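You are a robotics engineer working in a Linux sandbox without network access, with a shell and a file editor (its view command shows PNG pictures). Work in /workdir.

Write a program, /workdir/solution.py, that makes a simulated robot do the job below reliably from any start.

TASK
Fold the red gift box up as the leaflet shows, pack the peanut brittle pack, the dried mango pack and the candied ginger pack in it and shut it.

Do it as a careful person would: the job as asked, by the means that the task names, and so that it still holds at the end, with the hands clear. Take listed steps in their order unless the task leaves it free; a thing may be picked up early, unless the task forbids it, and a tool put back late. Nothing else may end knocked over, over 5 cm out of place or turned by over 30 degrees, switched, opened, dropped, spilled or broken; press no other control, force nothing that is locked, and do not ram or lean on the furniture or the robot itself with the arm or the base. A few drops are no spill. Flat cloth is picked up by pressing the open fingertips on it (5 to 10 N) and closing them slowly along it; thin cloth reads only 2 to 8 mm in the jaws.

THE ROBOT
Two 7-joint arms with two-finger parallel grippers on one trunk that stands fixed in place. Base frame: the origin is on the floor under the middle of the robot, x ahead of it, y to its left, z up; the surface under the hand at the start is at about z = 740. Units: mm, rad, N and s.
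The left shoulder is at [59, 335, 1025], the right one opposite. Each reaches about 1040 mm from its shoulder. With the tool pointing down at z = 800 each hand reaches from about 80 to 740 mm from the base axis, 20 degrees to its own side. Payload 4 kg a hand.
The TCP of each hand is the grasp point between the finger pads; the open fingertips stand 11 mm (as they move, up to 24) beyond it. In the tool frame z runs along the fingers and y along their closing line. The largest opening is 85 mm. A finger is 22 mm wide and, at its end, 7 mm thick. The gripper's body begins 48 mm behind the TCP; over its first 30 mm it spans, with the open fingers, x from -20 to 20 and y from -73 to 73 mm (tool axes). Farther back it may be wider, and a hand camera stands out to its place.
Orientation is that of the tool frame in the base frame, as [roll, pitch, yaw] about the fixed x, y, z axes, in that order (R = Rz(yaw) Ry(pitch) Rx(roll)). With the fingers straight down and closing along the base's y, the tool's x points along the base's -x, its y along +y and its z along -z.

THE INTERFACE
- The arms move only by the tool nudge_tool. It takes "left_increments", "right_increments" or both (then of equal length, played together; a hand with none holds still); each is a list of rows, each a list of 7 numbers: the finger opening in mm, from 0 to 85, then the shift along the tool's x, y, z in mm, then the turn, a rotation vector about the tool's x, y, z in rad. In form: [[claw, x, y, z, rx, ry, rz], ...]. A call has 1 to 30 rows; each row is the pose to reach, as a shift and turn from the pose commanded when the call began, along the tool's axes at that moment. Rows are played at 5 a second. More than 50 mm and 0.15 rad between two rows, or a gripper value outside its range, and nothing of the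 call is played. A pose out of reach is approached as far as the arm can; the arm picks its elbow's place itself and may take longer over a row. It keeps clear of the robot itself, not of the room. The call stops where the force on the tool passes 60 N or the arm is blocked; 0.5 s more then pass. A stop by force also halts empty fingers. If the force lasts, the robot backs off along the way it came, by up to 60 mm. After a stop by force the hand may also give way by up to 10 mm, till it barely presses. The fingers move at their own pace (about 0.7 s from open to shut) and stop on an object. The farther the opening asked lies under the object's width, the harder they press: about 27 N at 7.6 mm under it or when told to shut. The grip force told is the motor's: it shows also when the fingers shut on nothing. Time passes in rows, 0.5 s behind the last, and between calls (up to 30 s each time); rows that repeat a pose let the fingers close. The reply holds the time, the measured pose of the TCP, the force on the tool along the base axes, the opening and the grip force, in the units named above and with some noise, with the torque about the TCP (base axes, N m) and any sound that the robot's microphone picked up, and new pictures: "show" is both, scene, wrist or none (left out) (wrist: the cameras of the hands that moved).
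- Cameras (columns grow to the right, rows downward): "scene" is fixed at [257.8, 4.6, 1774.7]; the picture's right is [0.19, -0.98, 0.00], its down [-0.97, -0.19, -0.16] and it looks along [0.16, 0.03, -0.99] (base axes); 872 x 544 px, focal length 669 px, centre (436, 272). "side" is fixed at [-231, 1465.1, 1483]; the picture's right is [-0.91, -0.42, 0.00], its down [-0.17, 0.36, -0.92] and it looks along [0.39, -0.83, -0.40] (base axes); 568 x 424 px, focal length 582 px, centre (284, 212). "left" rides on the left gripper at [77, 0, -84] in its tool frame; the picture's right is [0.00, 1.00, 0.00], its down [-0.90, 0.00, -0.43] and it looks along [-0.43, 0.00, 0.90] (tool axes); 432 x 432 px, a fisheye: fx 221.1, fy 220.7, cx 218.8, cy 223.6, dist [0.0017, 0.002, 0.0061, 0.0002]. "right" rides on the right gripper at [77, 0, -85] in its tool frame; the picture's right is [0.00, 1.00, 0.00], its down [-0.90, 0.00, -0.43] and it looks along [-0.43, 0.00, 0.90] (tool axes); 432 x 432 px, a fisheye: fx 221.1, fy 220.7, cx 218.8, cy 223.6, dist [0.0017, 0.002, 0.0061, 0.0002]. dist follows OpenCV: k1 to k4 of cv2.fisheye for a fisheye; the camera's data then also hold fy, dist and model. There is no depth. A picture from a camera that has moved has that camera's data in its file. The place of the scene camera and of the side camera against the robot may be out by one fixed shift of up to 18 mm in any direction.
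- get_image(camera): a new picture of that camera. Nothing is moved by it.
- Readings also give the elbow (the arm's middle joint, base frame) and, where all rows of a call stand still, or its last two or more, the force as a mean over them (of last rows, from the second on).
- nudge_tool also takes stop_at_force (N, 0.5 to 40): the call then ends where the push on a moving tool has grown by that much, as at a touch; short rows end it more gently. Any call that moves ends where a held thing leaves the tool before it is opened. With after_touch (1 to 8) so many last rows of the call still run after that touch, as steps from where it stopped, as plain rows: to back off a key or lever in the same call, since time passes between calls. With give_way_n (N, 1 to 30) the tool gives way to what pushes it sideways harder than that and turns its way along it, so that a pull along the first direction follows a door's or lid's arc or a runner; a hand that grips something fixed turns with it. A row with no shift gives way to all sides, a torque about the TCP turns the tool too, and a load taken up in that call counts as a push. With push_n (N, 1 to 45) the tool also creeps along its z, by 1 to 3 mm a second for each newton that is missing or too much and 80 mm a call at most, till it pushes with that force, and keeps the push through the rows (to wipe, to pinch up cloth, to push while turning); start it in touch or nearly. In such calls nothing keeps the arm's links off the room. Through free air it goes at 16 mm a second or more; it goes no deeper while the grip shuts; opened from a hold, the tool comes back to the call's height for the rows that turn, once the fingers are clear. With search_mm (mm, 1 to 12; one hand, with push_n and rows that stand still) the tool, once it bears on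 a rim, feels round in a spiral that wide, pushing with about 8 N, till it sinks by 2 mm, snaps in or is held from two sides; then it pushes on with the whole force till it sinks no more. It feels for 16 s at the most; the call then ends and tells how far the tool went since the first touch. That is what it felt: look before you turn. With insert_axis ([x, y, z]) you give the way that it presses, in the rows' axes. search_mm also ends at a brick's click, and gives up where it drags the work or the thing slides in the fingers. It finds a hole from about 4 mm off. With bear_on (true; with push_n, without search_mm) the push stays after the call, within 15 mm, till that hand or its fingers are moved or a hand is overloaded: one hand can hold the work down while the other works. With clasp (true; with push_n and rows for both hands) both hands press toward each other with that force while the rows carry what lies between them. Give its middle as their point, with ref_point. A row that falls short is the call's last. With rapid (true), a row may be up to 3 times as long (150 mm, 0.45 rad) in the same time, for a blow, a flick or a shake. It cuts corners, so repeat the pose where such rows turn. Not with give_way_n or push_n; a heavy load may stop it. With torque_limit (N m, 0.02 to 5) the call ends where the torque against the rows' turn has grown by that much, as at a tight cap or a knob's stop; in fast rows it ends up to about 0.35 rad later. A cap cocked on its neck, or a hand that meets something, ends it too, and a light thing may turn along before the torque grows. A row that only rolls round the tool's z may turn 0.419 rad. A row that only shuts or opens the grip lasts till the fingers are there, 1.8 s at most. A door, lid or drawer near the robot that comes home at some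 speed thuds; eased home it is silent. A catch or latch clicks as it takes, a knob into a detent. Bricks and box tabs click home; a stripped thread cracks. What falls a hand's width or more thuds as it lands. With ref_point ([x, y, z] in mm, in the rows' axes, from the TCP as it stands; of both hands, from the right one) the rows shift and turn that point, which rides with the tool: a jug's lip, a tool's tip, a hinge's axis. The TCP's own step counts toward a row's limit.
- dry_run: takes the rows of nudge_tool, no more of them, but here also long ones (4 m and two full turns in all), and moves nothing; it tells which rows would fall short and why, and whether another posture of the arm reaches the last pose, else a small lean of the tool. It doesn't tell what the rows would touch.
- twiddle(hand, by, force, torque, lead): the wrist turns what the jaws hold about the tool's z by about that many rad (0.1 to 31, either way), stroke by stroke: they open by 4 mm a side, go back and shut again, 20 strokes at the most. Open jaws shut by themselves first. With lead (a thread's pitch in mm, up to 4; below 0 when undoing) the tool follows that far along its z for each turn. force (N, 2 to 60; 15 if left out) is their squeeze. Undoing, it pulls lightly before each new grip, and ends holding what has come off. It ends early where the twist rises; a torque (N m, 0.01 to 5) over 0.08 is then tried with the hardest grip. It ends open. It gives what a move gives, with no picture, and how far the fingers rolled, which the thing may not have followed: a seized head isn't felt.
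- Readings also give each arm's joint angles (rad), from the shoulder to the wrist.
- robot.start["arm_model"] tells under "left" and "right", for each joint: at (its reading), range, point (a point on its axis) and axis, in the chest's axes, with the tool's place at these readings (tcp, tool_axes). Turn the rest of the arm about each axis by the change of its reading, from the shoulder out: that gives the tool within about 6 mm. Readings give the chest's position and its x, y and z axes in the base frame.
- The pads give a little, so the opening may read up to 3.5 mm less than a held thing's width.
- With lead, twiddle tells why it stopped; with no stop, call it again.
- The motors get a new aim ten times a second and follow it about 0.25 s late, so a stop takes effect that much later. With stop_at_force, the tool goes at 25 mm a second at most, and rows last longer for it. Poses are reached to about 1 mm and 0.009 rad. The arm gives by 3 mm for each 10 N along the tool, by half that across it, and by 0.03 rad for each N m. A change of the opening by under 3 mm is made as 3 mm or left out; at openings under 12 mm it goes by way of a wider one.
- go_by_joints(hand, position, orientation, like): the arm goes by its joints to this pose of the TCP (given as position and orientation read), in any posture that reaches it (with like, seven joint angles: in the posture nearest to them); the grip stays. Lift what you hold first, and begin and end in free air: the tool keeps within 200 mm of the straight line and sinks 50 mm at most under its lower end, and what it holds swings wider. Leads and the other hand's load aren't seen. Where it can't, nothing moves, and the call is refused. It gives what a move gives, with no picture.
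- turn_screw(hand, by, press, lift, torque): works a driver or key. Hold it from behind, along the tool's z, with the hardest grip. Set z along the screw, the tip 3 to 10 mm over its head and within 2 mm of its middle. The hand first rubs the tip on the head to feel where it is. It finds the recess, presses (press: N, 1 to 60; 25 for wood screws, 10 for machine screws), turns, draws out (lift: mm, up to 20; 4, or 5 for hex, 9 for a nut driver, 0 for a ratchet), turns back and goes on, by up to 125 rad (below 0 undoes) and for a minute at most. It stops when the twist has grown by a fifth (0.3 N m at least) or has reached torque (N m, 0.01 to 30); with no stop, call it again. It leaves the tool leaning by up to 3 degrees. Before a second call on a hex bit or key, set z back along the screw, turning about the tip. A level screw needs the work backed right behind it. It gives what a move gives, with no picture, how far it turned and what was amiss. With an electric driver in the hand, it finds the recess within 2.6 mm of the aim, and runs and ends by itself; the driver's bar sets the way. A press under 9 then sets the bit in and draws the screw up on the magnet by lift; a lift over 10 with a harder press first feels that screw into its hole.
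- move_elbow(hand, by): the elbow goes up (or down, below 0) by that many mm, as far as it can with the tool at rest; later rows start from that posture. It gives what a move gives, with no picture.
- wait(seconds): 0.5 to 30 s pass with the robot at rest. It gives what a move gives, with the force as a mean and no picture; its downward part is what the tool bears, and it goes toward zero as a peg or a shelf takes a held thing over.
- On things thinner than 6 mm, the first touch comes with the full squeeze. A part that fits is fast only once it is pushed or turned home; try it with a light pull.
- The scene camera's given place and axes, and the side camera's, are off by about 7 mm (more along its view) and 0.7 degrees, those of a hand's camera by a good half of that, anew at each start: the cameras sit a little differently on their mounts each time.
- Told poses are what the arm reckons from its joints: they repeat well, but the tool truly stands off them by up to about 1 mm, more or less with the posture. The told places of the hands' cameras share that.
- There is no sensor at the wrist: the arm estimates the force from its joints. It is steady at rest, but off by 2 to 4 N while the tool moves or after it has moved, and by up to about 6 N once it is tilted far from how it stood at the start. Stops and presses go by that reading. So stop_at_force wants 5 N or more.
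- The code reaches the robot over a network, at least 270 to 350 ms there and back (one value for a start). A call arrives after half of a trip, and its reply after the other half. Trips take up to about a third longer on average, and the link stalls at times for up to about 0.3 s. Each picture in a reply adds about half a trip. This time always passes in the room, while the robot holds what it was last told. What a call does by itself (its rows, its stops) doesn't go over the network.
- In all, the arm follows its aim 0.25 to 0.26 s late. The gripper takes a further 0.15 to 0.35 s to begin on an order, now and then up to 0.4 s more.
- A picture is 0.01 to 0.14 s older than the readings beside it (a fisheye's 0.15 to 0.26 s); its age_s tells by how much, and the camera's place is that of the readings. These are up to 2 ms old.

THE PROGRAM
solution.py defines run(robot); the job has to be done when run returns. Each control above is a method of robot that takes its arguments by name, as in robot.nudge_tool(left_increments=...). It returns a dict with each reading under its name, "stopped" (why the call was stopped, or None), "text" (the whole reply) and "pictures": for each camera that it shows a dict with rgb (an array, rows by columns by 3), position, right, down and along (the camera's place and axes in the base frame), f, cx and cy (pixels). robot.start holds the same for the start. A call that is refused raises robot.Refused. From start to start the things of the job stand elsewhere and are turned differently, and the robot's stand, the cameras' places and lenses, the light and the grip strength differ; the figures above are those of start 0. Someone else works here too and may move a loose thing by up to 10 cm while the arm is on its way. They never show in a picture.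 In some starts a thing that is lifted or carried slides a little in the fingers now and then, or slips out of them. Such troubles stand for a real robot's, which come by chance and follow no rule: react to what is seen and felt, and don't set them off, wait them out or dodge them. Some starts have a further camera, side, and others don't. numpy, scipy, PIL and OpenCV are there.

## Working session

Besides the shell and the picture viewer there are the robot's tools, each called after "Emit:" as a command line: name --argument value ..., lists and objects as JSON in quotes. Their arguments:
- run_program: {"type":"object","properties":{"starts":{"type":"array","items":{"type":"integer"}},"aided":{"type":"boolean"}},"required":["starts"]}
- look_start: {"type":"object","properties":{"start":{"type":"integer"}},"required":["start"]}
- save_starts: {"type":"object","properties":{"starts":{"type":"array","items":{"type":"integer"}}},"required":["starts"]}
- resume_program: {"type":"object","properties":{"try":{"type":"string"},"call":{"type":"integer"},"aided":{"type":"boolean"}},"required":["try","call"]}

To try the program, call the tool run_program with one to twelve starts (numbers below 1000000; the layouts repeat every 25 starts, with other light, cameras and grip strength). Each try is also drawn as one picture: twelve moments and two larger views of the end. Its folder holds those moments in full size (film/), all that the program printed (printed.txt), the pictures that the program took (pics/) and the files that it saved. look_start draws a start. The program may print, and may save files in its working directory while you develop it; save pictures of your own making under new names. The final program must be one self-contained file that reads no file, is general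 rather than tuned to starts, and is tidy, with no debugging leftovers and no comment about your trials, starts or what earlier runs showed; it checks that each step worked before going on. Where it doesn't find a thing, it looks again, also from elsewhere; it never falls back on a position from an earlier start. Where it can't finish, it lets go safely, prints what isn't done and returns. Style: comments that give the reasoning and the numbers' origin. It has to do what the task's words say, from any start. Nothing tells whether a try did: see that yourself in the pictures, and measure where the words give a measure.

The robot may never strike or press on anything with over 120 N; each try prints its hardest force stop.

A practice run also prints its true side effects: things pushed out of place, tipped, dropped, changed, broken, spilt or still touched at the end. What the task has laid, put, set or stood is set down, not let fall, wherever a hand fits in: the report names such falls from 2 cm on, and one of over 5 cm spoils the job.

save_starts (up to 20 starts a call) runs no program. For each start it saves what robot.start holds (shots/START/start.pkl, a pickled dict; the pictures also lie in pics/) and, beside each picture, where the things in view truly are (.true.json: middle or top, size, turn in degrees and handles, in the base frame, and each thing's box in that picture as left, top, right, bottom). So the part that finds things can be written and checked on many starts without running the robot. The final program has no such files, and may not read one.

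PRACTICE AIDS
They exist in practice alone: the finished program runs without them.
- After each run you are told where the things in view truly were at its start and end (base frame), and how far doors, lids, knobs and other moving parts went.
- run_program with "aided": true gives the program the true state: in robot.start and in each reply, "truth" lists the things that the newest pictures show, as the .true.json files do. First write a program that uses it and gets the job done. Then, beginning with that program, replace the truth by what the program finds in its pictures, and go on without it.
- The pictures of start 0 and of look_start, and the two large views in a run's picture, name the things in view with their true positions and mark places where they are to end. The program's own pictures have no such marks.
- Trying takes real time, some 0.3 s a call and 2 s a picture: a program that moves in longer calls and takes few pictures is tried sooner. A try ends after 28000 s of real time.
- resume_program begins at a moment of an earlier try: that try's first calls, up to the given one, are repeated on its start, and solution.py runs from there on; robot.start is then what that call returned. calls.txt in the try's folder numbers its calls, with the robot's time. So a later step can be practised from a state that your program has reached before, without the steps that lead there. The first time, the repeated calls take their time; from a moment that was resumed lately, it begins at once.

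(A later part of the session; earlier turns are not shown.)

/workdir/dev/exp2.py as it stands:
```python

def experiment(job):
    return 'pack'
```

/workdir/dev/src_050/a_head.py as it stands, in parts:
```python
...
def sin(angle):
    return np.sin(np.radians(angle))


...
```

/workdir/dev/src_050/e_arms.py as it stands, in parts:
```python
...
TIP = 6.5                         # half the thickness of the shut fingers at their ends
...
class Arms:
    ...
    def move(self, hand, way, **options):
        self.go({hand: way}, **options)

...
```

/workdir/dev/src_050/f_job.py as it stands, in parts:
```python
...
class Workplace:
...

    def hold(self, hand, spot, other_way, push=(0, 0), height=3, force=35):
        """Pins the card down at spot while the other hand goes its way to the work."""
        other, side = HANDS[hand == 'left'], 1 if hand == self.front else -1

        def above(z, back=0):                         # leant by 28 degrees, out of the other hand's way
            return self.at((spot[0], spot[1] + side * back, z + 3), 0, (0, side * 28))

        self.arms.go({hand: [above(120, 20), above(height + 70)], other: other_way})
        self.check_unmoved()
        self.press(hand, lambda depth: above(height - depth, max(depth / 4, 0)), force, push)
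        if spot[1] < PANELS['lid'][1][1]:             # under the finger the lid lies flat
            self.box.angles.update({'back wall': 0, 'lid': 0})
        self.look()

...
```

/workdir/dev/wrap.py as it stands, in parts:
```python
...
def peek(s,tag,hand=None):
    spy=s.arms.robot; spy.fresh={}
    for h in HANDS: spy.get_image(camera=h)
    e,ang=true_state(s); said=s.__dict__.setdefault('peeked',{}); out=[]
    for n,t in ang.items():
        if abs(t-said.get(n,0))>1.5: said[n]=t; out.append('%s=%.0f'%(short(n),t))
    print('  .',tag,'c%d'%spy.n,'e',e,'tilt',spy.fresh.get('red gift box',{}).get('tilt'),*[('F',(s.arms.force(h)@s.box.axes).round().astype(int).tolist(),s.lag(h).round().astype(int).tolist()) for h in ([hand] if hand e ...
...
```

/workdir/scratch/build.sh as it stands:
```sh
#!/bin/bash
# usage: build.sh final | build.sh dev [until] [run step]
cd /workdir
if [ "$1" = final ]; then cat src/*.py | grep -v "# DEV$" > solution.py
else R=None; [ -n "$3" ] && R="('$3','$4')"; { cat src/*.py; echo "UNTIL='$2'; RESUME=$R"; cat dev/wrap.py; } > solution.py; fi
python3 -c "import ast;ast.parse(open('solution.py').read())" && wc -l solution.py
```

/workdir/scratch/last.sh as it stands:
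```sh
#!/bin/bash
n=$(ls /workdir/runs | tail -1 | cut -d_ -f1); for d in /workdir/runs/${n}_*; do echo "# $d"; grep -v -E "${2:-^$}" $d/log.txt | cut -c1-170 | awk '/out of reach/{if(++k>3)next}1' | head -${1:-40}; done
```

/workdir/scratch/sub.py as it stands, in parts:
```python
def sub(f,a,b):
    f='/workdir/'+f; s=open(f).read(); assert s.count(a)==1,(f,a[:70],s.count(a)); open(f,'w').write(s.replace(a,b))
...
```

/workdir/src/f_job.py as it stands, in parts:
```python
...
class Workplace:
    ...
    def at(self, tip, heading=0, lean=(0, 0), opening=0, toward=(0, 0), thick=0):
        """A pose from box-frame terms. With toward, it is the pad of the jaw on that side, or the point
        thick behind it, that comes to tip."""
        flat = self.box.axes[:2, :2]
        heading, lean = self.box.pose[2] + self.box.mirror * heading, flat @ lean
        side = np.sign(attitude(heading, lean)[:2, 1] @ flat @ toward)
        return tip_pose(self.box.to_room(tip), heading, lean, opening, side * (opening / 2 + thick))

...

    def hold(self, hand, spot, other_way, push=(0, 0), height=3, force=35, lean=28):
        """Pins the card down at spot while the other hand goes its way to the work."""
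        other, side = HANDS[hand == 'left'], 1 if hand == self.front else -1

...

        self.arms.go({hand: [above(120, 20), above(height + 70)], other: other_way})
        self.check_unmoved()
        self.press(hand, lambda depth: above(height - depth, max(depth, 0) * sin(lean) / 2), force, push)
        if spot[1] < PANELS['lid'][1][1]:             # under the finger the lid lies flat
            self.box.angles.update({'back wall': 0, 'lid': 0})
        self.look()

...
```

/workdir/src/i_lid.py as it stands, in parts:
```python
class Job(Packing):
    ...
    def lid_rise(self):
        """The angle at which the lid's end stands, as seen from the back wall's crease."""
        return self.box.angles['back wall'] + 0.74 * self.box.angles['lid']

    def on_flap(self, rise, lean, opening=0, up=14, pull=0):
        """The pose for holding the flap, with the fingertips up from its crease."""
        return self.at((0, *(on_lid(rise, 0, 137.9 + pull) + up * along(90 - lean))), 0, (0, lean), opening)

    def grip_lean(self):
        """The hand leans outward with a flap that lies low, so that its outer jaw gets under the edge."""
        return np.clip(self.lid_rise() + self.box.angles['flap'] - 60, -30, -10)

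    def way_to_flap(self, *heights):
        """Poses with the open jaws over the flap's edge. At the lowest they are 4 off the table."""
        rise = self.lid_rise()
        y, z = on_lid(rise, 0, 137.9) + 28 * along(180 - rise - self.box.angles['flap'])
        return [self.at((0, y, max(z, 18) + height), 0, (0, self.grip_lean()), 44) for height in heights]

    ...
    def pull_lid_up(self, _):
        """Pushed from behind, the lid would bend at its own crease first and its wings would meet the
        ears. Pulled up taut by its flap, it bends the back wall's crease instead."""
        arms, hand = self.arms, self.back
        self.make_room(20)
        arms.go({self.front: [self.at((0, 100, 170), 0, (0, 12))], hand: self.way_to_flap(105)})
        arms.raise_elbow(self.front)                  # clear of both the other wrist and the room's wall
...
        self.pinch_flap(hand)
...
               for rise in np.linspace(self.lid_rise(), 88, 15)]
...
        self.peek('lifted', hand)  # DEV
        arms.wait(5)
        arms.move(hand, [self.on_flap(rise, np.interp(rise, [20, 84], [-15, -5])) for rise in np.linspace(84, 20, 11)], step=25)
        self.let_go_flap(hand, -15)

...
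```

```bash
cd /workdir; scratch/last.sh 60
```

```text
# /workdir/runs/052_start52
placed [-55.   10.1  52.2]
 c275 t541 cost0.01 mv5 e-1.3,0.7,-0.2 fl=27/23
  TEXT c277 raise_elbow right hand out of reach, approached as far as the arm can: row 1
  . pinched c289 e [-0.2  0.4 -0.3] tilt 0 ('F', [1, 3, 2], [0, 2, 0]) fl=57 L=2
  . lifted c292 e [-0.7 -5.4 -0.6] tilt 3 ('F', [1, -2, -5], [0, 0, 0]) fl=-6 bw=82 Fbe=89 Nbe=89 L=6
 c299 t582 cost0.01 mv6 e-1.0,0.6,-0.1 bw=25/25
 c322 t627 cost0.01 mv5 e-1.4,0.9,0.0 Fwg=94/91
 c344 t671 cost0.01 mv6 e-0.7,0.6,-0.1 Nwg=96/93
  TEXT c346 raise_elbow right hand out of reach, approached as far as the arm can: row 1
  . pinched c358 e [-0.3  0.4 -0.3] tilt 0 ('F', [0, 3, 2], [0, 3, 0]) fl=57 L=0 Fbe=83 Nbe=82 bw=5
  . lifted c361 e [-0.6 -7.7 -0.9] tilt 3 ('F', [2, -1, -6], [0, 1, 0]) fl=-6 bw=83 Fbe=89 Nbe=89 L=5
 c368 t709 cost0.00 mv8 e-1.5,0.4,0.1 bw=26/26
  . pinched c375 e [-2.1  4.9  0.2] tilt 0 ('F', [-1, 0, 3], [0, 0, -1]) fl=56 L=-0 Fwg=91 Nwg=93 bw=23 Fbe=83 Nbe=82
  . refolded c378 e [ 0.  -3.7 -0.9] tilt 0 ('F', [-4, 0, 3], [0, 1, 0]) fl=131 bw=13
 c384 t736 cost0.01 mv3 e-1.6,0.6,-0.2 bw=16/17 fl=79/76
  . bw 48 c391 e [-0.3 -1.4  0.1] tilt 0 ('F', [2, 0, 3], [0, -1, 0]) ('F', [0, -1, -1], [0, 0, -1]) fl=76 L=3
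  . bw 76 c394 e [-0.7 -1.  -0.2] tilt 0 ('F', [2, 0, 2], [0, -1, 0]) ('F', [0, 0, 2], [0, 0, -1]) L=7 bw=82 Fbe=89
  . lid 66 c397 e [-0.5 -0.6 -0.3] tilt 0 ('F', [1, 2, 2], [0, 0, 0]) ('F', [0, 0, 3], [0, 0, 0]) L=70 bw=90 Nbe=90
  . tucked c400 e [-0.5 -0.6 -0.3] tilt 0 ('F', [2, 3, 0], [0, 1, -1]) ('F', [0, -2, 7], [0, -2, 1]) fl=98 bw=88
  . lowered c403 e [-0.5 -0.6 -0.3] tilt 0 ('F', [3, 5, 2], [0, 2, -3]) ('F', [-2, -4, 16], [0, -3, 5]) L=82
  . entered c406 e [-0.5 -0.9 -0.3] tilt 0 ('F', [1, 4, -1], [0, 0, 0]) ('F', [2, -1, 4], [0, 0, 0]) fl=92 L=88 bw=90
  . home c409 e [-0.5 -1.1 -0.2] tilt 0 ('F', [1, 1, 2], [0, 0, 0]) ('F', [-2, 1, 22], [0, 0, 8]) L=93 fl=87
 c415 t787 cost0.02 mv3 e-3.3,0.6,-0.2 bw=87/87 L=87/93 fl=90/87 Fbe=88/89 Nbe=88/89
 c418 t791 cost0.01 mv3 e-0.7,0.3,-0.3 
DONE
end c418 t791 elbow (565.8, 'pinch_flap') end 788.0
```

```bash
cd /workdir; cat runs/052_start52/cks.txt | tr '\n' ';'; cat > /tmp/e.py <<'E'
from sub import *
sub('src/f_job.py','push=(0, 0), height=3, force=35):','push=(0, 0), height=3, force=35, lean=28):')
sub('src/f_job.py','''        def above(z, back=0):                         # leant by 28 degrees, out of the other hand's way
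            return self.at((spot[0], spot[1] + side * back, z + 3), 0, (0, side * 28))
''','''        def above(z, back=0):                         # leant out of the other hand's way
            return self.at((spot[0], spot[1] + side * back, z + TIP * sin(lean)), 0, (0, side * lean))
''')
sub('src/f_job.py','max(depth / 4, 0)), force, push)','max(depth, 0) * sin(lean) / 2), force, push)')
sub('src/i_lid.py','''self.at((0, 60, 170), 0, (0, 28))], hand: self.way_to_flap(105)})''','''self.at((0, 100, 170), 0, (0, 12))], hand: self.way_to_flap(105)})''')
sub('src/i_lid.py','''        self.hold(self.front, (0, -15), self.way_to_flap(105, 60), height=23, force=12)
''','''        # On top of the front wall the finger may lean only so far that it does not slide off.
        self.hold(self.front, (0, 70.6), self.way_to_flap(105, 60), (0, -6), height=51, force=25, lean=12)
''')
sub('src/i_lid.py','''        arms.move(hand, [self.on_flap(rise, np.interp(rise, [0, 30], [self.grip_lean(), -5]), pull=3)
                         for rise in np.linspace(self.lid_rise(), 88, 15)], step=25)
''','''        way = [self.on_flap(rise, np.interp(rise, [0, 30], [self.grip_lean(), -5]), pull=2)
               for rise in np.linspace(self.lid_rise(), 88, 15)]
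        arms.move(hand, way[:4], step=25); self.peek('r19'); arms.move(hand, way[4:9], step=25); self.peek('r50'); way = way[9:]  # DEV
        arms.move(hand, way, step=25)
''')
E
PYTHONPATH=scratch python3 /tmp/e.py; scratch/build.sh dev none; timeout 280 python3 scratch/mock.py 2 | tail -3; scratch/build.sh dev none 052 fold_back_wall
```

```text
pack 178 t342;fold_back_wall 256 t509;fold_wings 299 t582;fold_flap 344 t671;close_box 384 t736;1536 solution.py
end c440 t791 elbow (0, 'wait') end 785.0

t 791.0999999999999 {}
1536 solution.py
```

```bash
cd /workdir; scratch/build.sh dev none
```

```text
1536 solution.py
```

Emit:
run_program --starts '[79,80,68,71,98,88]' --aided true

```text
start 79: the program ran to its end; ended at 797 s after 433 calls; force stops 0; side effects: none; picture: runs/053_start79/film.png
truly, at the start (base frame, mm): red gift box middle [354.0, 330.0, 741.0], turned 1.0 degrees; peanut brittle pack middle [269.0, -214.0, 758.0], turned -50.0 degrees; red gift box inside top [354.0, 332.0, 743.0], turned 1.0 degrees; dried mango pack middle [329.0, -164.0, 758.0], turned -50.0 degrees; candied ginger pack middle [388.0, -113.0, 758.0], turned -50.0 degrees; red gift box right side middle [470.0, 332.0, 741.0], turned to 0.0 degrees (shut 90.0, open 0.0); red gift box right back ear middle [468.0, 430.0, 741.0], turned to 0.0 degrees (shut 90.0, open 0.0); red gift box right front ear middle [471.0, 232.0, 741.0], turned to -0.0 degrees (shut 90.0, open 0.0); red gift box right lid wing middle [456.0, 526.0, 741.0], turned to 0.0 degrees (shut 90.0, open 0.0); red gift box back wall middle [352.0, 428.0, 741.0], turned to -0.0 degrees (shut 90.0, open 0.0); red gift box front wall middle [355.0, 232.0, 741.0], turned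 to -0.0 degrees (shut 90.0, open 0.0); red gift box lid middle [351.0, 521.0, 741.0], turned to -0.0 degrees (shut 90.0, open 0.0); red gift box wall top middle [356.0, 204.0, 741.0], turned to -0.0 degrees (shut 90.0, open 0.0); gift box leaflet middle [661.0, 122.0, 873.0], turned -107.0 degrees; red gift box inner wall middle [356.0, 177.0, 741.0], turned to 0.0 degrees (shut 90.0, open 0.0); sweets board middle [329.0, -164.0, 744.0], turned -50.0 degrees
truly, at the end (base frame, mm): red gift box middle [391.0, 233.0, 741.0], turned -15.0 degrees; peanut brittle pack middle [445.0, 231.0, 753.0], turned -105.0 degrees; red gift box inside top [391.0, 235.0, 743.0], turned -15.0 degrees; dried mango pack middle [403.0, 236.0, 753.0], turned -105.0 degrees; candied ginger pack middle [339.0, 253.0, 753.0], turned -104.0 degrees; red gift box left front ear middle [312.0, 181.0, 766.0], turned to 89.6 degrees (shut 90.0, open 0.0); red gift box wall top middle [372.0, 165.0, 790.0], turned to 88.0 degrees (shut 90.0, open 0.0); red gift box front wall middle [372.0, 161.0, 766.0], turned to 89.4 degrees (shut 90.0, open 0.0); red gift box inner wall middle [373.0, 168.0, 766.0], turned to 91.2 degrees (shut 90.0, open 0.0); red gift box lid flap middle [375.0, 173.0, 770.0], turned to 87.1 degrees (shut 90.0, open 0.0); red gift box left back ear middle [346.0, 318.0, 766.0], turned to 89.4 degrees (shut 90.0, open 0.0); red gift box back wall middle [410.0, 306.0, 766.0], turned to 87.4 degrees (shut 90.0, open 0.0); red gift box right front ear middle [433.0, 149.0, 766.0], turned to 89.6 degrees (shut 90.0, open 0.0); red gift box left side middle [302.0, 257.0, 766.0], turned to 89.5 degrees (shut 90.0, open 0.0); red gift box right back ear middle [471.0, 285.0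, 766.0], turned to 89.4 degrees (shut 90.0, open 0.0); red gift box left lid wing middle [309.0, 259.0, 772.0], turned to 94.8 degrees (shut 90.0, open 0.0)
truly, parts that move: red gift box right side turns from 90 (shut) to 0 (open) degrees: 0 at the start, 0 to 159.8 on the way, 89.5 at the end; red gift box right back ear turns from 90 (shut) to 0 (open) degrees: 0 at the start, -75.1 to 150.1 on the way, 89.4 at the end; red gift box right front ear turns from 90 (shut) to 0 (open) degrees: -0 at the start, -75.2 to 149.7 on the way, 89.6 at the end; red gift box right lid wing turns from 90 (shut) to 0 (open) degrees: 0 at the start, 0 to 164.3 on the way, 93.2 at the end; red gift box back wall turns from 90 (shut) to 0 (open) degrees: -0 at the start, -0.4 to 90.5 on the way, 87.4 at the end; red gift box front wall turns from 90 (shut) to 0 (open) degrees: -0 at the start, -0.1 to 90.6 on the way, 89.4 at the end; red gift box lid turns from 90 (shut) to 0 (open) degrees: -0 at the start, -0 to 92.6 on the way, 92.5 at the end; red gift box wall top turns from 90 (shut) to 0 (open) degrees: -0 at the start, -0.6 to 89.7 on the way, 88 at the end

start 80: the program ran to its end; ended at 854 s after 445 calls; force stops 0; side effects: none; picture: runs/053_start80/film.png
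truly, at the start (base frame, mm): red gift box middle [461.0, 304.0, 741.0], turned 179.0 degrees; peanut brittle pack middle [481.0, -107.0, 758.0], turned -159.0 degrees; red gift box inside top [461.0, 303.0, 743.0], turned 179.0 degrees; dried mango pack middle [508.0, -180.0, 758.0], turned -159.0 degrees; candied ginger pack middle [536.0, -253.0, 758.0], turned -159.0 degrees; red gift box back wall middle [459.0, 206.0, 741.0], turned to -0.0 degrees (shut 90.0, open 0.0); red gift box left back ear middle [575.0, 205.0, 741.0], turned to 0.0 degrees (shut 90.0, open 0.0); red gift box lid middle [458.0, 113.0, 741.0], turned to -0.0 degrees (shut 90.0, open 0.0); red gift box left side middle [576.0, 303.0, 741.0], turned to 0.0 degrees (shut 90.0, open 0.0); red gift box left lid wing middle [563.0, 109.0, 741.0], turned to 0.0 degrees (shut 90.0, open 0.0); red gift box right back ear middle [344.0, 208.0, 741.0], turned to 0.0 degrees (shut 90.0, open 0.0); gift box leaflet middle [749.0, 218.0, 873.0], turned -79.0 degrees; sweets board middle [508.0, -180.0, 744.0], turned -159.0 degrees; red gift box right side middle [345.0, 306.0, 741.0], turned to 0.0 degrees (shut 90.0, open 0.0); red gift box right lid wing middle [352.0, 112.0, 741.0], turned to 0.0 degrees (shut 90.0, open 0.0); red gift box front wall middle [462.0, 403.0, 741.0], turned to -0.0 degrees (shut 90.0, open 0.0)
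truly, at the end (base frame, mm): red gift box middle [436.0, 281.0, 741.0], turned 179.0 degrees; peanut brittle pack middle [488.0, 271.0, 753.0], turned -91.0 degrees; red gift box inside top [436.0, 279.0, 743.0], turned 179.0 degrees; dried mango pack middle [446.0, 273.0, 753.0], turned -91.0 degrees; candied ginger pack middle [380.0, 274.0, 753.0], turned -89.0 degrees; red gift box right front ear middle [374.0, 352.0, 766.0], turned to 89.6 degrees (shut 90.0, open 0.0); red gift box wall top middle [436.0, 352.0, 790.0], turned to 83.2 degrees (shut 90.0, open 0.0); red gift box front wall middle [436.0, 355.0, 766.0], turned to 89.4 degrees (shut 90.0, open 0.0); red gift box inner wall middle [436.0, 348.0, 767.0], turned to 95.9 degrees (shut 90.0, open 0.0); red gift box lid flap middle [436.0, 344.0, 770.0], turned to 87.0 degrees (shut 90.0, open 0.0); red gift box right back ear middle [370.0, 210.0, 766.0], turned to 89.4 degrees (shut 90.0, open 0.0); red gift box back wall middle [435.0, 206.0, 766.0], turned to 87.4 degrees (shut 90.0, open 0.0); red gift box left front ear middle [499.0, 351.0, 766.0], turned to 89.6 degrees (shut 90.0, open 0.0); red gift box left back ear middle [500.0, 209.0, 766.0], turned to 89.4 degrees (shut 90.0, open 0.0); red gift box right side middle [344.0, 282.0, 766.0], turned to 89.5 degrees (shut 90.0, open 0.0); red gift box right lid wing middle [350.0, 278.0, 771.0], turned to 96.0 degrees (shut 90.0, open 0.0)
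truly, parts that move: red gift box back wall turns from 90 (shut) to 0 (open) degrees: -0 at the start, -0.9 to 90.5 on the way, 87.4 at the end; red gift box left back ear turns from 90 (shut) to 0 (open) degrees: 0 at the start, -74.9 to 149.3 on the way, 89.4 at the end; red gift box lid turns from 90 (shut) to 0 (open) degrees: -0 at the start, -0.1 to 92.6 on the way, 92.6 at the end; red gift box left side turns from 90 (shut) to 0 (open) degrees: 0 at the start, 0 to 159.7 on the way, 89.5 at the end; red gift box left lid wing turns from 90 (shut) to 0 (open) degrees: 0 at the start, 0 to 164.9 on the way, 94.3 at the end; red gift box right back ear turns from 90 (shut) to 0 (open) degrees: 0 at the start, -72.4 to 146.4 on the way, 89.4 at the end; red gift box right side turns from 90 (shut) to 0 (open) degrees: 0 at the start, 0 to 158.9 on the way, 89.5 at the end; red gift box right lid wing turns from 90 (shut) to 0 (open) degrees: 0 at the start, 0 to 167.7 on the way, 96 at the end

start 68: the program ran to its end; ended at 816 s after 433 calls; force stops 0; side effects: none; picture: runs/053_start68/film.png
truly, at the start (base frame, mm): red gift box middle [389.0, 187.0, 741.0], turned -179.0 degrees; peanut brittle pack middle [263.0, -282.0, 758.0], turned -107.0 degrees; red gift box inside top [389.0, 186.0, 743.0], turned -179.0 degrees; dried mango pack middle [337.0, -305.0, 758.0], turned -107.0 degrees; candied ginger pack middle [412.0, -327.0, 758.0], turned -107.0 degrees; gift box leaflet middle [668.0, 91.0, 873.0], turned -85.0 degrees; red gift box left side middle [505.0, 188.0, 741.0], turned to 0.0 degrees (shut 90.0, open 0.0); red gift box left back ear middle [505.0, 91.0, 741.0], turned to 0.0 degrees (shut 90.0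, open 0.0); red gift box left front ear middle [504.0, 288.0, 741.0], turned to -0.0 degrees (shut 90.0, open 0.0); red gift box back wall middle [390.0, 89.0, 741.0], turned to -0.0 degrees (shut 90.0, open 0.0); red gift box front wall middle [388.0, 286.0, 741.0], turned to -0.0 degrees (shut 90.0, open 0.0); sweets board middle [337.0, -305.0, 744.0], turned -107.0 degrees; red gift box wall top middle [388.0, 313.0, 741.0], turned to -0.0 degrees (shut 90.0, open 0.0); red gift box left lid wing middle [496.0, -6.0, 741.0], turned to 0.0 degrees (shut 90.0, open 0.0); red gift box inner wall middle [387.0, 340.0, 741.0], turned to 0.0 degrees (shut 90.0, open 0.0); red gift box lid middle [391.0, -4.0, 741.0], turned to -0.0 degrees (shut 90.0, open 0.0)
truly, at the end (base frame, mm): red gift box middle [375.0, 115.0, 741.0], turned 172.0 degrees; peanut brittle pack middle [424.0, 100.0, 753.0], turned -97.0 degrees; red gift box inside top [374.0, 113.0, 743.0], turned 172.0 degrees; dried mango pack middle [382.0, 106.0, 753.0], turned -97.0 degrees; candied ginger pack middle [318.0, 114.0, 753.0], turned -97.0 degrees; red gift box right front ear middle [322.0, 193.0, 766.0], turned to 89.6 degrees (shut 90.0, open 0.0); red gift box wall top middle [384.0, 185.0, 789.0], turned to 90.7 degrees (shut 90.0, open 0.0); red gift box front wall middle [385.0, 188.0, 766.0], turned to 89.4 degrees (shut 90.0, open 0.0); red gift box inner wall middle [384.0, 181.0, 766.0], turned to 88.4 degrees (shut 90.0, open 0.0); red gift box lid flap middle [383.0, 177.0, 763.0], turned to 85.9 degrees (shut 90.0, open 0.0); red gift box right back ear middle [301.0, 53.0, 766.0], turned to 89.5 degrees (shut 90.0, open 0.0); red gift box back wall middle [365.0, 41.0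, 766.0], turned to 88.7 degrees (shut 90.0, open 0.0); red gift box left front ear middle [446.0, 177.0, 766.0], turned to 89.6 degrees (shut 90.0, open 0.0); red gift box right side middle [284.0, 127.0, 766.0], turned to 89.6 degrees (shut 90.0, open 0.0); red gift box right lid wing middle [289.0, 122.0, 768.0], turned to 93.3 degrees (shut 90.0, open 0.0); red gift box left back ear middle [429.0, 36.0, 766.0], turned to 89.5 degrees (shut 90.0, open 0.0)
truly, parts that move: red gift box left side turns from 90 (shut) to 0 (open) degrees: 0 at the start, 0 to 159.7 on the way, 89.2 at the end; red gift box left back ear turns from 90 (shut) to 0 (open) degrees: 0 at the start, -74.8 to 148.2 on the way, 89.5 at the end; red gift box left front ear turns from 90 (shut) to 0 (open) degrees: -0 at the start, -74.8 to 149.9 on the way, 89.6 at the end; red gift box back wall turns from 90 (shut) to 0 (open) degrees: -0 at the start, -0.9 to 90.5 on the way, 88.7 at the end; red gift box front wall turns from 90 (shut) to 0 (open) degrees: -0 at the start, -0.1 to 90.6 on the way, 89.4 at the end; red gift box wall top turns from 90 (shut) to 0 (open) degrees: -0 at the start, -1 to 92.4 on the way, 90.7 at the end; red gift box left lid wing turns from 90 (shut) to 0 (open) degrees: 0 at the start, 0 to 163.6 on the way, 93.3 at the end; red gift box inner wall turns from 90 (shut) to 0 (open) degrees: 0 at the start, 0 to 125.2 on the way, 88.4 at the end

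start 71: the program ran to its end; ended at 984 s after 541 calls; force stops 1, the hardest at 61 N; side effects: none; picture: runs/053_start71/film.png
truly, at the start (base frame, mm): red gift box middle [612.0, 247.0, 741.0], turned 178.0 degrees; peanut brittle pack middle [570.0, -181.0, 758.0], turned -175.0 degrees; red gift box inside top [612.0, 245.0, 743.0], turned 178.0 degrees; dried mango pack middle [576.0, -259.0, 758.0], turned -175.0 degrees; candied ginger pack middle [582.0, -337.0, 758.0], turned -175.0 degrees; red gift box right back ear middle [494.0, 152.0, 741.0], turned to 0.0 degrees (shut 90.0, open 0.0); red gift box right side middle [497.0, 250.0, 741.0], turned to 0.0 degrees (shut 90.0, open 0.0); red gift box back wall middle [609.0, 148.0, 741.0], turned to -0.0 degrees (shut 90.0, open 0.0); sweets board middle [576.0, -259.0, 744.0], turned -175.0 degrees; red gift box right lid wing middle [501.0, 56.0, 741.0], turned to 0.0 degrees (shut 90.0, open 0.0); red gift box lid middle [606.0, 55.0, 741.0], turned to -0.0 degrees (shut 90.0, open 0.0); red gift box right front ear middle [500.0, 350.0, 741.0], turned to -0.0 degrees (shut 90.0, open 0.0); red gift box front wall middle [615.0, 345.0, 741.0], turned to -0.0 degrees (shut 90.0, open 0.0); red gift box left back ear middle [725.0, 145.0, 741.0], turned to 0.0 degrees (shut 90.0, open 0.0); red gift box lid flap middle [604.0, -33.0, 741.0], turned to 0.0 degrees (shut 90.0, open 0.0); red gift box left side middle [728.0, 243.0, 741.0], turned to 0.0 degrees (shut 90.0, open 0.0)
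truly, at the end (base frame, mm): red gift box middle [567.0, 405.0, 741.0], turned -176.0 degrees; peanut brittle pack middle [631.0, 401.0, 753.0], turned -92.0 degrees; red gift box inside top [567.0, 404.0, 743.0], turned -176.0 degrees; dried mango pack middle [582.0, 390.0, 753.0], turned -86.0 degrees; candied ginger pack middle [509.0, 389.0, 753.0], turned -76.0 degrees; red gift box lid flap middle [564.0, 444.0, 867.0], turned to 73.5 degrees (shut 90.0, open 0.0); red gift box lid middle [568.0, 375.0, 833.0], turned to 60.0 degrees (shut 90.0, open 0.0); red gift box right lid wing middle [483.0, 384.0, 822.0], turned to 98.0 degrees (shut 90.0, open 0.0); red gift box wall top middle [562.0, 476.0, 790.0], turned to 79.2 degrees (shut 90.0, open 0.0); red gift box right back ear middle [507.0, 330.0, 766.0], turned to 88.8 degrees (shut 90.0, open 0.0); red gift box back wall middle [572.0, 327.0, 765.0], turned to 79.8 degrees (shut 90.0, open 0.0); red gift box right front ear middle [500.0, 472.0, 766.0], turned to 89.6 degrees (shut 90.0, open 0.0); red gift box inner wall middle [562.0, 472.0, 767.0], turned to 99.8 degrees (shut 90.0, open 0.0); red gift box front wall middle [562.0, 479.0, 766.0], turned to 89.5 degrees (shut 90.0, open 0.0); red gift box left lid wing middle [652.0, 395.0, 822.0], turned to 98.2 degrees (shut 90.0, open 0.0); red gift box left back ear middle [636.0, 338.0, 766.0], turned to 88.8 degrees (shut 90.0, open 0.0)
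truly, parts that move: red gift box right back ear turns from 90 (shut) to 0 (open) degrees: 0 at the start, -74.2 to 148.4 on the way, 88.8 at the end; red gift box right side turns from 90 (shut) to 0 (open) degrees: 0 at the start, 0 to 159.5 on the way, 89.6 at the end; red gift box back wall turns from 90 (shut) to 0 (open) degrees: -0 at the start, -0.8 to 91.6 on the way, 79.8 at the end; red gift box right lid wing turns from 90 (shut) to 0 (open) degrees: 0 at the start, 0 to 164.8 on the way, 98 at the end; red gift box lid turns from 90 (shut) to 0 (open) degrees: -0 at the start, -0 to 122.8 on the way, 60 at the end; red gift box right front ear turns from 90 (shut) to 0 (open) degrees: -0 at the start, -74.2 to 149.4 on the way, 89.6 at the end; red gift box front wall turns from 90 (shut) to 0 (open) degrees: -0 at the start, -0 to 90.8 on the way, 89.5 at the end; red gift box left back ear turns from 90 (shut) to 0 (open) degrees: 0 at the start, -71.7 to 146.2 on the way, 88.8 at the end

start 98: the program ran to its end; ended at 985 s after 520 calls; force stops 1, the hardest at 68 N; side effects: none; picture: runs/053_start98/film.png
truly, at the start (base frame, mm): red gift box middle [348.0, 150.0, 741.0], turned -164.0 degrees; peanut brittle pack middle [363.0, -212.0, 758.0], turned 162.0 degrees; red gift box inside top [349.0, 149.0, 743.0], turned -164.0 degrees; dried mango pack middle [338.0, -286.0, 758.0], turned 162.0 degrees; candied ginger pack middle [314.0, -360.0, 758.0], turned 162.0 degrees; red gift box lid middle [401.0, -34.0, 741.0], turned to -0.0 degrees (shut 90.0, open 0.0); red gift box back wall middle [375.0, 56.0, 741.0], turned to -0.0 degrees (shut 90.0, open 0.0); red gift box right lid wing middle [300.0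, -65.0, 741.0], turned to 0.0 degrees (shut 90.0, open 0.0); red gift box right back ear middle [264.0, 25.0, 741.0], turned to 0.0 degrees (shut 90.0, open 0.0); red gift box lid flap middle [425.0, -119.0, 741.0], turned to 0.0 degrees (shut 90.0, open 0.0); red gift box left lid wing middle [503.0, -8.0, 741.0], turned to 0.0 degrees (shut 90.0, open 0.0); red gift box left back ear middle [486.0, 88.0, 741.0], turned to 0.0 degrees (shut 90.0, open 0.0); red gift box right side middle [237.0, 119.0, 741.0], turned to 0.0 degrees (shut 90.0, open 0.0); red gift box left side middle [460.0, 182.0, 741.0], turned to 0.0 degrees (shut 90.0, open 0.0); sweets board middle [338.0, -286.0, 744.0], turned 162.0 degrees; gift box leaflet middle [696.0, -34.0, 873.0], turned -103.0 degrees
truly, at the end (base frame, mm): red gift box middle [471.0, 273.0, 741.0], turned 147.0 degrees; peanut brittle pack middle [523.0, 254.0, 753.0], turned 58.0 degrees; red gift box inside top [470.0, 272.0, 743.0], turned 147.0 degrees; dried mango pack middle [472.0, 268.0, 753.0], turned 61.0 degrees; candied ginger pack middle [420.0, 320.0, 753.0], turned 57.0 degrees; red gift box lid flap middle [500.0, 318.0, 847.0], turned to 73.3 degrees (shut 90.0, open 0.0); red gift box wall top middle [510.0, 333.0, 790.0], turned to 87.0 degrees (shut 90.0, open 0.0); red gift box lid middle [460.0, 256.0, 825.0], turned to 65.7 degrees (shut 90.0, open 0.0); red gift box right lid wing middle [395.0, 312.0, 811.0], turned to 96.9 degrees (shut 90.0, open 0.0); red gift box right front ear middle [457.0, 367.0, 766.0], turned to 89.6 degrees (shut 90.0, open 0.0); red gift box front wall middle [512.0, 336.0, 766.0], turned to 89.4 degrees (shut 90.0, open 0.0); red gift box inner wall middle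 [508.0, 330.0, 766.0], turned to 92.2 degrees (shut 90.0, open 0.0); red gift box left lid wing middle [538.0, 220.0, 811.0], turned to 96.0 degrees (shut 90.0, open 0.0); red gift box back wall middle [429.0, 209.0, 766.0], turned to 83.2 degrees (shut 90.0, open 0.0); red gift box right back ear middle [378.0, 249.0, 766.0], turned to 89.1 degrees (shut 90.0, open 0.0); red gift box left front ear middle [562.0, 299.0, 766.0], turned to 89.6 degrees (shut 90.0, open 0.0)
truly, parts that move: red gift box lid turns from 90 (shut) to 0 (open) degrees: -0 at the start, -0 to 123.6 on the way, 65.7 at the end; red gift box back wall turns from 90 (shut) to 0 (open) degrees: -0 at the start, -0.9 to 91.7 on the way, 83.2 at the end; red gift box right lid wing turns from 90 (shut) to 0 (open) degrees: 0 at the start, 0 to 164.4 on the way, 96.9 at the end; red gift box right back ear turns from 90 (shut) to 0 (open) degrees: 0 at the start, -75.7 to 148.7 on the way, 89.1 at the end; red gift box lid flap turns from 90 (shut) to 0 (open) degrees: 0 at the start, -16.4 to 125.5 on the way, 73.3 at the end; red gift box left lid wing turns from 90 (shut) to 0 (open) degrees: 0 at the start, 0 to 167.1 on the way, 96 at the end; red gift box left back ear turns from 90 (shut) to 0 (open) degrees: 0 at the start, -75.4 to 146.8 on the way, 89.1 at the end; red gift box right side turns from 90 (shut) to 0 (open) degrees: 0 at the start, 0 to 160 on the way, 89.1 at the end

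start 88: the program ran to its end; ended at 876 s after 463 calls; force stops 0; side effects: none; picture: runs/053_start88/film.png
truly, at the start (base frame, mm): red gift box middle [432.0, 92.0, 741.0], turned 8.0 degrees; peanut brittle pack middle [531.0, -330.0, 758.0], turned -162.0 degrees; red gift box inside top [431.0, 94.0, 743.0], turned 8.0 degrees; dried mango pack middle [555.0, -404.0, 758.0], turned -162.0 degrees; candied ginger pack middle [579.0, -478.0, 758.0], turned -162.0 degrees; sweets board middle [555.0, -404.0, 744.0], turned -162.0 degrees; red gift box front wall middle [446.0, -5.0, 741.0], turned to -0.0 degrees (shut 90.0, open 0.0); red gift box right side middle [546.0, 109.0, 741.0], turned to 0.0 degrees (shut 90.0, open 0.0); red gift box wall top middle [449.0, -32.0, 741.0], turned to -0.0 degrees (shut 90.0, open 0.0); red gift box back wall middle [418.0, 190.0, 741.0], turned to -0.0 degrees (shut 90.0, open 0.0); red gift box right front ear middle [560.0, 10.0, 741.0], turned to -0.0 degrees (shut 90.0, open 0.0); red gift box inner wall middle [453.0, -59.0, 741.0], turned to 0.0 degrees (shut 90.0, open 0.0); red gift box left side middle [317.0, 76.0, 741.0], turned to 0.0 degrees (shut 90.0, open 0.0); red gift box right back ear middle [532.0, 205.0, 741.0], turned to 0.0 degrees (shut 90.0, open 0.0); red gift box left front ear middle [331.0, -23.0, 741.0], turned to -0.0 degrees (shut 90.0, open 0.0); red gift box left back ear middle [304.0, 173.0, 741.0], turned to 0.0 degrees (shut 90.0, open 0.0)
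truly, at the end (base frame, mm): red gift box middle [465.0, 76.0, 741.0], turned -9.0 degrees; peanut brittle pack middle [516.0, 78.0, 753.0], turned -98.0 degrees; red gift box inside top [465.0, 77.0, 743.0], turned -9.0 degrees; dried mango pack middle [474.0, 84.0, 753.0], turned -98.0 degrees; candied ginger pack middle [411.0, 93.0, 753.0], turned -99.0 degrees; red gift box left front ear middle [393.0, 15.0, 766.0], turned to 89.6 degrees (shut 90.0, open 0.0); red gift box wall top middle [454.0, 5.0, 790.0], turned to 85.2 degrees (shut 90.0, open 0.0); red gift box front wall middle [454.0, 2.0, 766.0], turned to 89.4 degrees (shut 90.0, open 0.0); red gift box inner wall middle [455.0, 9.0, 766.0], turned to 93.9 degrees (shut 90.0, open 0.0); red gift box lid flap middle [456.0, 14.0, 771.0], turned to 87.4 degrees (shut 90.0, open 0.0); red gift box left back ear middle [412.0, 155.0, 766.0], turned to 89.4 degrees (shut 90.0, open 0.0); red gift box back wall middle [477.0, 150.0, 766.0], turned to 87.3 degrees (shut 90.0, open 0.0); red gift box right front ear middle [516.0, -4.0, 766.0], turned to 89.6 degrees (shut 90.0, open 0.0); red gift box left side middle [375.0, 89.0, 766.0], turned to 89.5 degrees (shut 90.0, open 0.0); red gift box left lid wing middle [381.0, 92.0, 772.0], turned to 93.9 degrees (shut 90.0, open 0.0); red gift box right back ear middle [540.0, 136.0, 766.0], turned to 89.4 degrees (shut 90.0, open 0.0)
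truly, parts that move: red gift box front wall turns from 90 (shut) to 0 (open) degrees: -0 at the start, -0.1 to 90.7 on the way, 89.4 at the end; red gift box right side turns from 90 (shut) to 0 (open) degrees: 0 at the start, 0 to 159.2 on the way, 88.9 at the end; red gift box wall top turns from 90 (shut) to 0 (open) degrees: -0 at the start, -1 to 85.8 on the way, 85.2 at the end; red gift box back wall turns from 90 (shut) to 0 (open) degrees: -0 at the start, -0.8 to 90.5 on the way, 87.3 at the end; red gift box right front ear turns from 90 (shut) to 0 (open) degrees: -0 at the start, -73.4 to 147.5 on the way, 89.6 at the end; red gift box inner wall turns from 90 (shut) to 0 (open) degrees: 0 at the start, 0 to 124.5 on the way, 93.9 at the end; red gift box left side turns from 90 (shut) to 0 (open) degrees: 0 at the start, 0 to 160.2 on the way, 89.5 at the end; red gift box right back ear turns from 90 (shut) to 0 (open) degrees: 0 at the start, -73.3 to 146.5 on the way, 89.4 at the end
```

```bash
cd /workdir; for s in 71 98; do echo "# $s"; awk '/^placed/{p=1}p' runs/053_start$s/log.txt | grep -v raise_elbow | cut -c1-160 | head -48; done
```

```text
# 71
placed [-54.4  10.   52.6]
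 c279 t540 cost0.02 mv3 e3.4,2.3,-0.6 
 c289 t556 cost0.01 mv5 e0.9,1.2,0.0 fl=27/20
  . pinched c304 e [1.9 6.4 0. ] tilt 0 ('F', [0, 1, 9], [3, 3, 4]) fl=58
  . r19 c307 e [ 1.1  4.  -0.2] tilt 1 ('F', [0, -1, 23], [4, 1, 12]) ('F', [0, 4, -3], [0, 2, -1]) fl=57 L=8
  . r50 c310 e [ 1.2  3.3 -0.5] tilt 1 ('F', [0, 1, 22], [4, 1, 12]) ('F', [0, -3, -1], [1, 0, -2]) fl=31 L=29
  . lifted c313 e [ 1.2  3.3 -0.5] tilt 6 ('F', [2, -4, -2], [1, 0, -4]) fl=-16 L=66
 c320 t600 cost0.03 mv3 e0.4,0.5,-0.1 bw=20/4 L=0/23 fl=36/22
  TEXT c321 hold right hand out of reach, (row 13: joint 4 at its end ; short by 15.0 mm and 0.122 rad)
  TEXT c322 hold right hand out of reach, (row 1: joint 4 at its end ; short by 11.0 mm and 0.035 rad)
 c324 t608 cost0.16 mv2 e-0.6,2.3,-0.0 
 c331 t615 cost0.20 mv1 e0.1,1.4,-0.1 bw=0/-0 L=0/0
 c343 t646 cost0.02 mv1 e1.2,0.6 bw=9/3 L=0/7 Fwg=97/93
 c353 t659 cost0.11 mv6 e3.6,3.2,-0.8 bw=0/-0 L=0/0
 c366 t691 cost0.02 mv7 e0.7,0.4,0.1 bw=11/3 L=0/7 Nwg=100/94
  . pinched c381 e [ 1.   0.7 -0.2] tilt 0 ('F', [-1, -1, 0], [0, 0, 0]) fl=22 L=7 Fwg=93 Nwg=94
folding the back wall: the flap is not in the fingers
 c385 t713 cost0.01 mv2 e0.7,0.7 fl=24/22
  . pinched c400 e [ 0.7  1.2 -0.5] tilt 0 ('F', [-1, 3, 1], [0, 3, 1]) fl=50 L=12
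  . r19 c403 e [ 0.4  0.5 -0.6] tilt 3 ('F', [0, 0, 22], [5, 0, 12]) ('F', [-1, 3, -2], [-1, 1, 0]) fl=53 L=15
  . r50 c406 e [ 0.4  0.5 -0.6] tilt 5 ('F', [-1, 4, 20], [4, 2, 12]) ('F', [-1, -1, -2], [-1, 0, 0]) fl=24 L=34
  . lifted c409 e [ 0.4  0.8 -0.6] tilt 10 ('F', [1, -3, -1], [0, -1, -1]) fl=-16 L=64
 c416 t756 cost0.02 mv2 e1.1,0.2 bw=22/6 L=0/22 fl=34/20
 c419 t761 cost0.03 mv2 e0.5,2.7,-0.0 
  . pinched c423 e [ 0.4 -1.7 -0.3] tilt 0 ('F', [1, 0, 2], [0, 1, -1]) fl=51 L=23 bw=5
  . refolded c426 e [ 0.3 -1.4 -0.1] tilt 0 ('F', [-2, -1, -2], [0, 0, -1]) fl=125 L=18 bw=0
 c433 t789 cost0.02 mv2 e0.6,0.4 fl=76/66
  . bw 48 c440 e [ 1.5 -0.7 -0.1] tilt 0 ('F', [-1, 0, -1], [0, 0, -1]) ('F', [1, 0, -1], [-1, 0, -1]) fl=66 L=43
  . bw 76 c443 e [ 1.3 -0.5 -0. ] tilt 0 ('F', [0, 0, -1], [0, 0, -1]) ('F', [0, -1, 2], [-1, 0, -1]) L=84 bw=23
  . lid 66 c446 e [1.1 2.1] tilt 0 ('F', [1, 2, -1], [0, 2, -2]) ('F', [-2, -5, 5], [-1, 0, 2]) L=122 Nwg=165 Fwg=164 bw=32 Nbe=122
  . tucked c449 e [1.9 3.2] tilt 0 ('F', [-2, 0, 1], [1, -1, -2]) ('F', [-1, -2, 4], [-1, 1, 2]) wt=82
  . lowered c452 e [4.2 9.5] tilt 0 ('F', [0, 2, 0], [-1, 0, -1]) ('F', [-3, -6, 19], [2, 2, 15]) iw=97
  . entered c455 e [4.2 9.5] tilt 0 ('F', [0, 12, -1], [-1, 9, -2]) ('F', [-3, -5, 19], [2, 2, 15]) 
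  STOP c456 shut_lid 11 (right hand): the force on the tool passed its limit at 6
shutting the lid: stopped in row 11 (right hand): the force on the tool passed its limit at 61 N (the readings are from after the stop)
 c460 t830 cost0.02 mv73 e0.7,-0.4 bw=13 L=74/73 fl=60/66 Fwg=97/99 Nwg=100/99
  . lid 66 c467 e [ 1.9 -2.4] tilt 0 ('F', [0, -1, 0], [1, -1, 0]) ('F', [0, 0, 1], [1, -1, -2]) wt=80 fl=72 L=78 iw=99 bw=86 Nbe=89 Fbe=89 Nwg=99
  . tucked c470 e [ 1.9 -2.4] tilt 0 ('F', [-1, 0, -2], [1, 0, 1]) ('F', [0, 0, 1], [1, -1, -2]) 
  . lowered c473 e [ 1.9 -2.4] tilt 0 ('F', [1, 4, 10], [2, 3, 6]) ('F', [-4, -9, 14], [1, -3, 9]) 
  . entered c476 e [ 2.8 -1.2] tilt 0 ('F', [2, 5, 1], [1, 1, 1]) ('F', [-2, -5, 13], [2, 0, 9]) bw=88
  . home c479 e [5.7 7.2] tilt 0 ('F', [1, 15, -3], [1, 9, 1]) ('F', [-5, -25, 34], [10, -7, 28]) L=76 fl=77 Fwg=100 bw=91 Fbe=110
 c485 t877 cost0.01 mv9 e0.8,-0.1,-0.2 bw=86/86 L=81/81 fl=90/68 Nbe=88/89
 c488 t881 cost0.00 mv1 e1.4,-0.1,-0.1 Fbe=88/89
  . lid 66 c495 e [10.9 18.6] tilt 15 ('F', [-3, 38, -5], [-3, 30, 0]) ('F', [3, -38, 10], [19, -26, -2]) fl=81 Nbe=116 Fbe=116 L=74
  . tucked c498 e [ 2.4 36.6] tilt 22 ('F', [-3, 41, 23], [1, 32, 14]) ('F', [0, -32, -4], [4, -29, -42]) Nbe=114 Fbe=114
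  STOP c499 shut_lid 9 (right hand): the arm was blocked
shutting the lid: stopped in row 9 (right hand): the arm was blocked
 c503 t909 cost0.01 mv45 e0.9,0.1 wt=83/80 iw=97/99 L=63/63 fl=74/74
# 98
placed [-53.2   9.6  51.7]
 c280 t554 cost0.03 mv1 e2.8,1.1,-0.2 
 c287 t561 cost0.04 mv3 e4.2,1.5,-0.4 
 c297 t579 cost0.02 mv7 e0.2,0.1,-0.3 fl=27/21
  . pinched c312 e [ 2.3  4.9 -0.4] tilt 0 ('F', [1, 3, 1], [0, 2, 2]) fl=58
  . r19 c315 e [ 1.9  1.5 -0.7] tilt 2 ('F', [-2, 1, 18], [2, 0, 8]) ('F', [0, 2, -1], [0, 0, 0]) L=8
  . r50 c318 e [ 1.9  1.5 -0.7] tilt 2 ('F', [0, -1, 17], [2, 0, 8]) ('F', [1, -1, 0], [0, -1, 0]) fl=30 L=28
  . lifted c321 e [ 1.2  1.7 -1.1] tilt 7 ('F', [3, -3, -2], [0, 0, -1]) fl=-16 wt=91 Ffe=91 L=66
 c328 t625 cost0.04 mv2 e0.4,-0.3,-0.2 bw=20/5 L=0/23 fl=35/20
 slide [427.3 165.9 -11. ] [  8. -10.  -1.] slack -4
 c339 t642 cost0.11 mv6 e0.3,0.1,-0.3 bw=0/4 L=0/8
 c342 t647 cost0.26 mv2 e1.0,2.0,-0.4 
 c348 t654 cost0.20 mv2 e0.8,0.8,-0.6 L=0/0
 c361 t686 cost0.02 mv1 e0.0,0.4,-0.6 bw=9/3 L=0/7 Fwg=102/96
 c364 t691 cost0.09 mv4 e2.9,3.1,-0.7 
 c370 t698 cost0.10 mv3 e4.4,2.4,-1.0 bw=0/-0 L=0/0
 c383 t732 cost0.02 mv6 e0.0,0.2,-0.5 bw=10/3 L=0/7 Nwg=96/94
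  . pinched c398 e [ 1.6  2.6 -0.6] tilt 0 ('F', [1, -4, 1], [0, -2, -1]) fl=70 L=6 Fwg=96 Nwg=94
  . r19 c401 e [ 1.6  2.6 -0.6] tilt 0 ('F', [-1, -1, 23], [2, -1, 9]) ('F', [2, -1, -1], [0, -2, -1]) fl=57 L=22
  . r50 c404 e [ 1.6  2.6 -0.6] tilt 0 ('F', [-1, -1, 23], [2, -1, 9]) ('F', [2, -2, 0], [0, -1, 0]) fl=25 L=42
  . lifted c407 e [ 0.9  2.5 -0.5] tilt 4 ('F', [5, -3, -1], [1, -1, -1]) fl=-15 L=71
 c414 t776 cost0.03 mv3 e0.7,-0.0,-0.1 bw=22/4 L=0/25
 c417 t781 cost0.04 mv4 e3.3,2.3,-0.4 
  . pinched c421 e [ 1.4 -3.2 -0.4] tilt 0 ('F', [-2, 0, 1], [0, 0, 0]) fl=51 L=26 bw=2
  . refolded c424 e [ 2.8 -3.5 -0.3] tilt 0 ('F', [-1, -1, 2], [0, 0, 0]) fl=125 L=18 bw=-0
 c430 t806 cost0.03 mv3 e0.5,-0.0 fl=83/69
  . bw 48 c437 e [ 1.2 -0.9 -0.4] tilt 0 ('F', [-1, 2, 1], [-1, 0, -1]) ('F', [2, -1, -1], [1, -1, -1]) fl=69 L=46
  . bw 76 c440 e [ 0.9 -0.6 -0.5] tilt 0 ('F', [-2, 2, 0], [-1, 0, -1]) ('F', [2, -1, -1], [0, 0, -1]) L=85 bw=22
  . lid 66 c443 e [1.  2.7] tilt 0 ('F', [-2, 4, 1], [0, 2, -1]) ('F', [1, -5, 6], [0, -1, 2]) L=123 Nwg=164 Fwg=164 bw=29 Nbe=122
  . tucked c446 e [0.8 3.7] tilt 0 ('F', [-2, 1, 0], [0, -1, 0]) ('F', [1, -3, 6], [0, 0, 3]) 
  . lowered c449 e [1.8 9. ] tilt 0 ('F', [-2, 0, 1], [-1, -1, 0]) ('F', [0, -10, 27], [1, 0, 15]) iw=91
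  . entered c452 e [1.8 9. ] tilt 0 ('F', [-3, 15, 2], [0, 9, 0]) ('F', [0, -9, 27], [1, 1, 15]) 
  STOP c453 shut_lid 8 (right hand): the force on the tool passed its limit at 68
shutting the lid: stopped in row 8 (right hand): the force on the tool passed its limit at 68 N (the readings are from after the stop)
 c459 t861 cost0.02 mv38 e0.9,-0.4 bw=13 L=73/73 fl=65/69 Nwg=96/98
  . lid 66 c466 e [ 2.5 -1.7] tilt 0 ('F', [-1, 1, 1], [0, -1, 0]) ('F', [2, 0, 0], [0, 0, 0]) wt=88 L=78 fl=72 bw=86 Nbe=89 Nwg=98 Fbe=89
  . tucked c469 e [ 2.9 -3.6] tilt 0 ('F', [-2, 2, 0], [1, -1, 0]) ('F', [2, -1, 0], [0, 0, 0]) 
  . lowered c472 e [ 1.8 -7.9] tilt 0 ('F', [0, 1, 0], [0, -1, 0]) ('F', [0, -2, 6], [0, 0, 4]) fl=42 L=87 bw=88
  . entered c475 e [ 2.  -8.9] tilt 0 ('F', [-2, 5, 3], [0, 2, 0]) ('F', [0, -1, 7], [0, 1, 5]) fl=55 L=83 bw=90
  . home c478 e [ 2.9 -7.6  0.6] tilt 0 ('F', [-3, 9, 4], [1, 4, 1]) ('F', [-1, -18, 30], [3, -4, 20]) fl=48 Fwg=96
 c484 t908 cost0.04 mv9 e0.5,-2.7 bw=76/86 L=92/82 fl=50/59 Fbe=88/89 Nbe=88/89
 c487 t913 cost0.01 mv2 e0.8,-0.2,-0.6 bw=87/86 L=81
  . lid 66 c494 e [ 5.7 21.5] tilt 16 ('F', [-4, 41, 9], [6, 33, -2]) ('F', [2, -48, 15], [5, -23, 2]) fl=78 Nbe=122 Fbe=122 L=75
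  STOP c495 shut_lid 13 (left hand): the arm was blocked
shutting the lid: stopped in row 13 (left hand): the arm was blocked
 c499 t938 cost0.01 mv76 e1.2,-1.5,-0.4 wt=83/87 iw=97/92 L=75/74 fl=88/73
  . lid 66 c506 e [ 1.6 25.2] tilt 12 ('F', [-3, 34, 5], [0, 30, 2]) ('F', [3, -42, 9], [2, -21, -2]) Nbe=120 L=67
  STOP c507 shut_lid 13 (left hand): the arm was blocked
```

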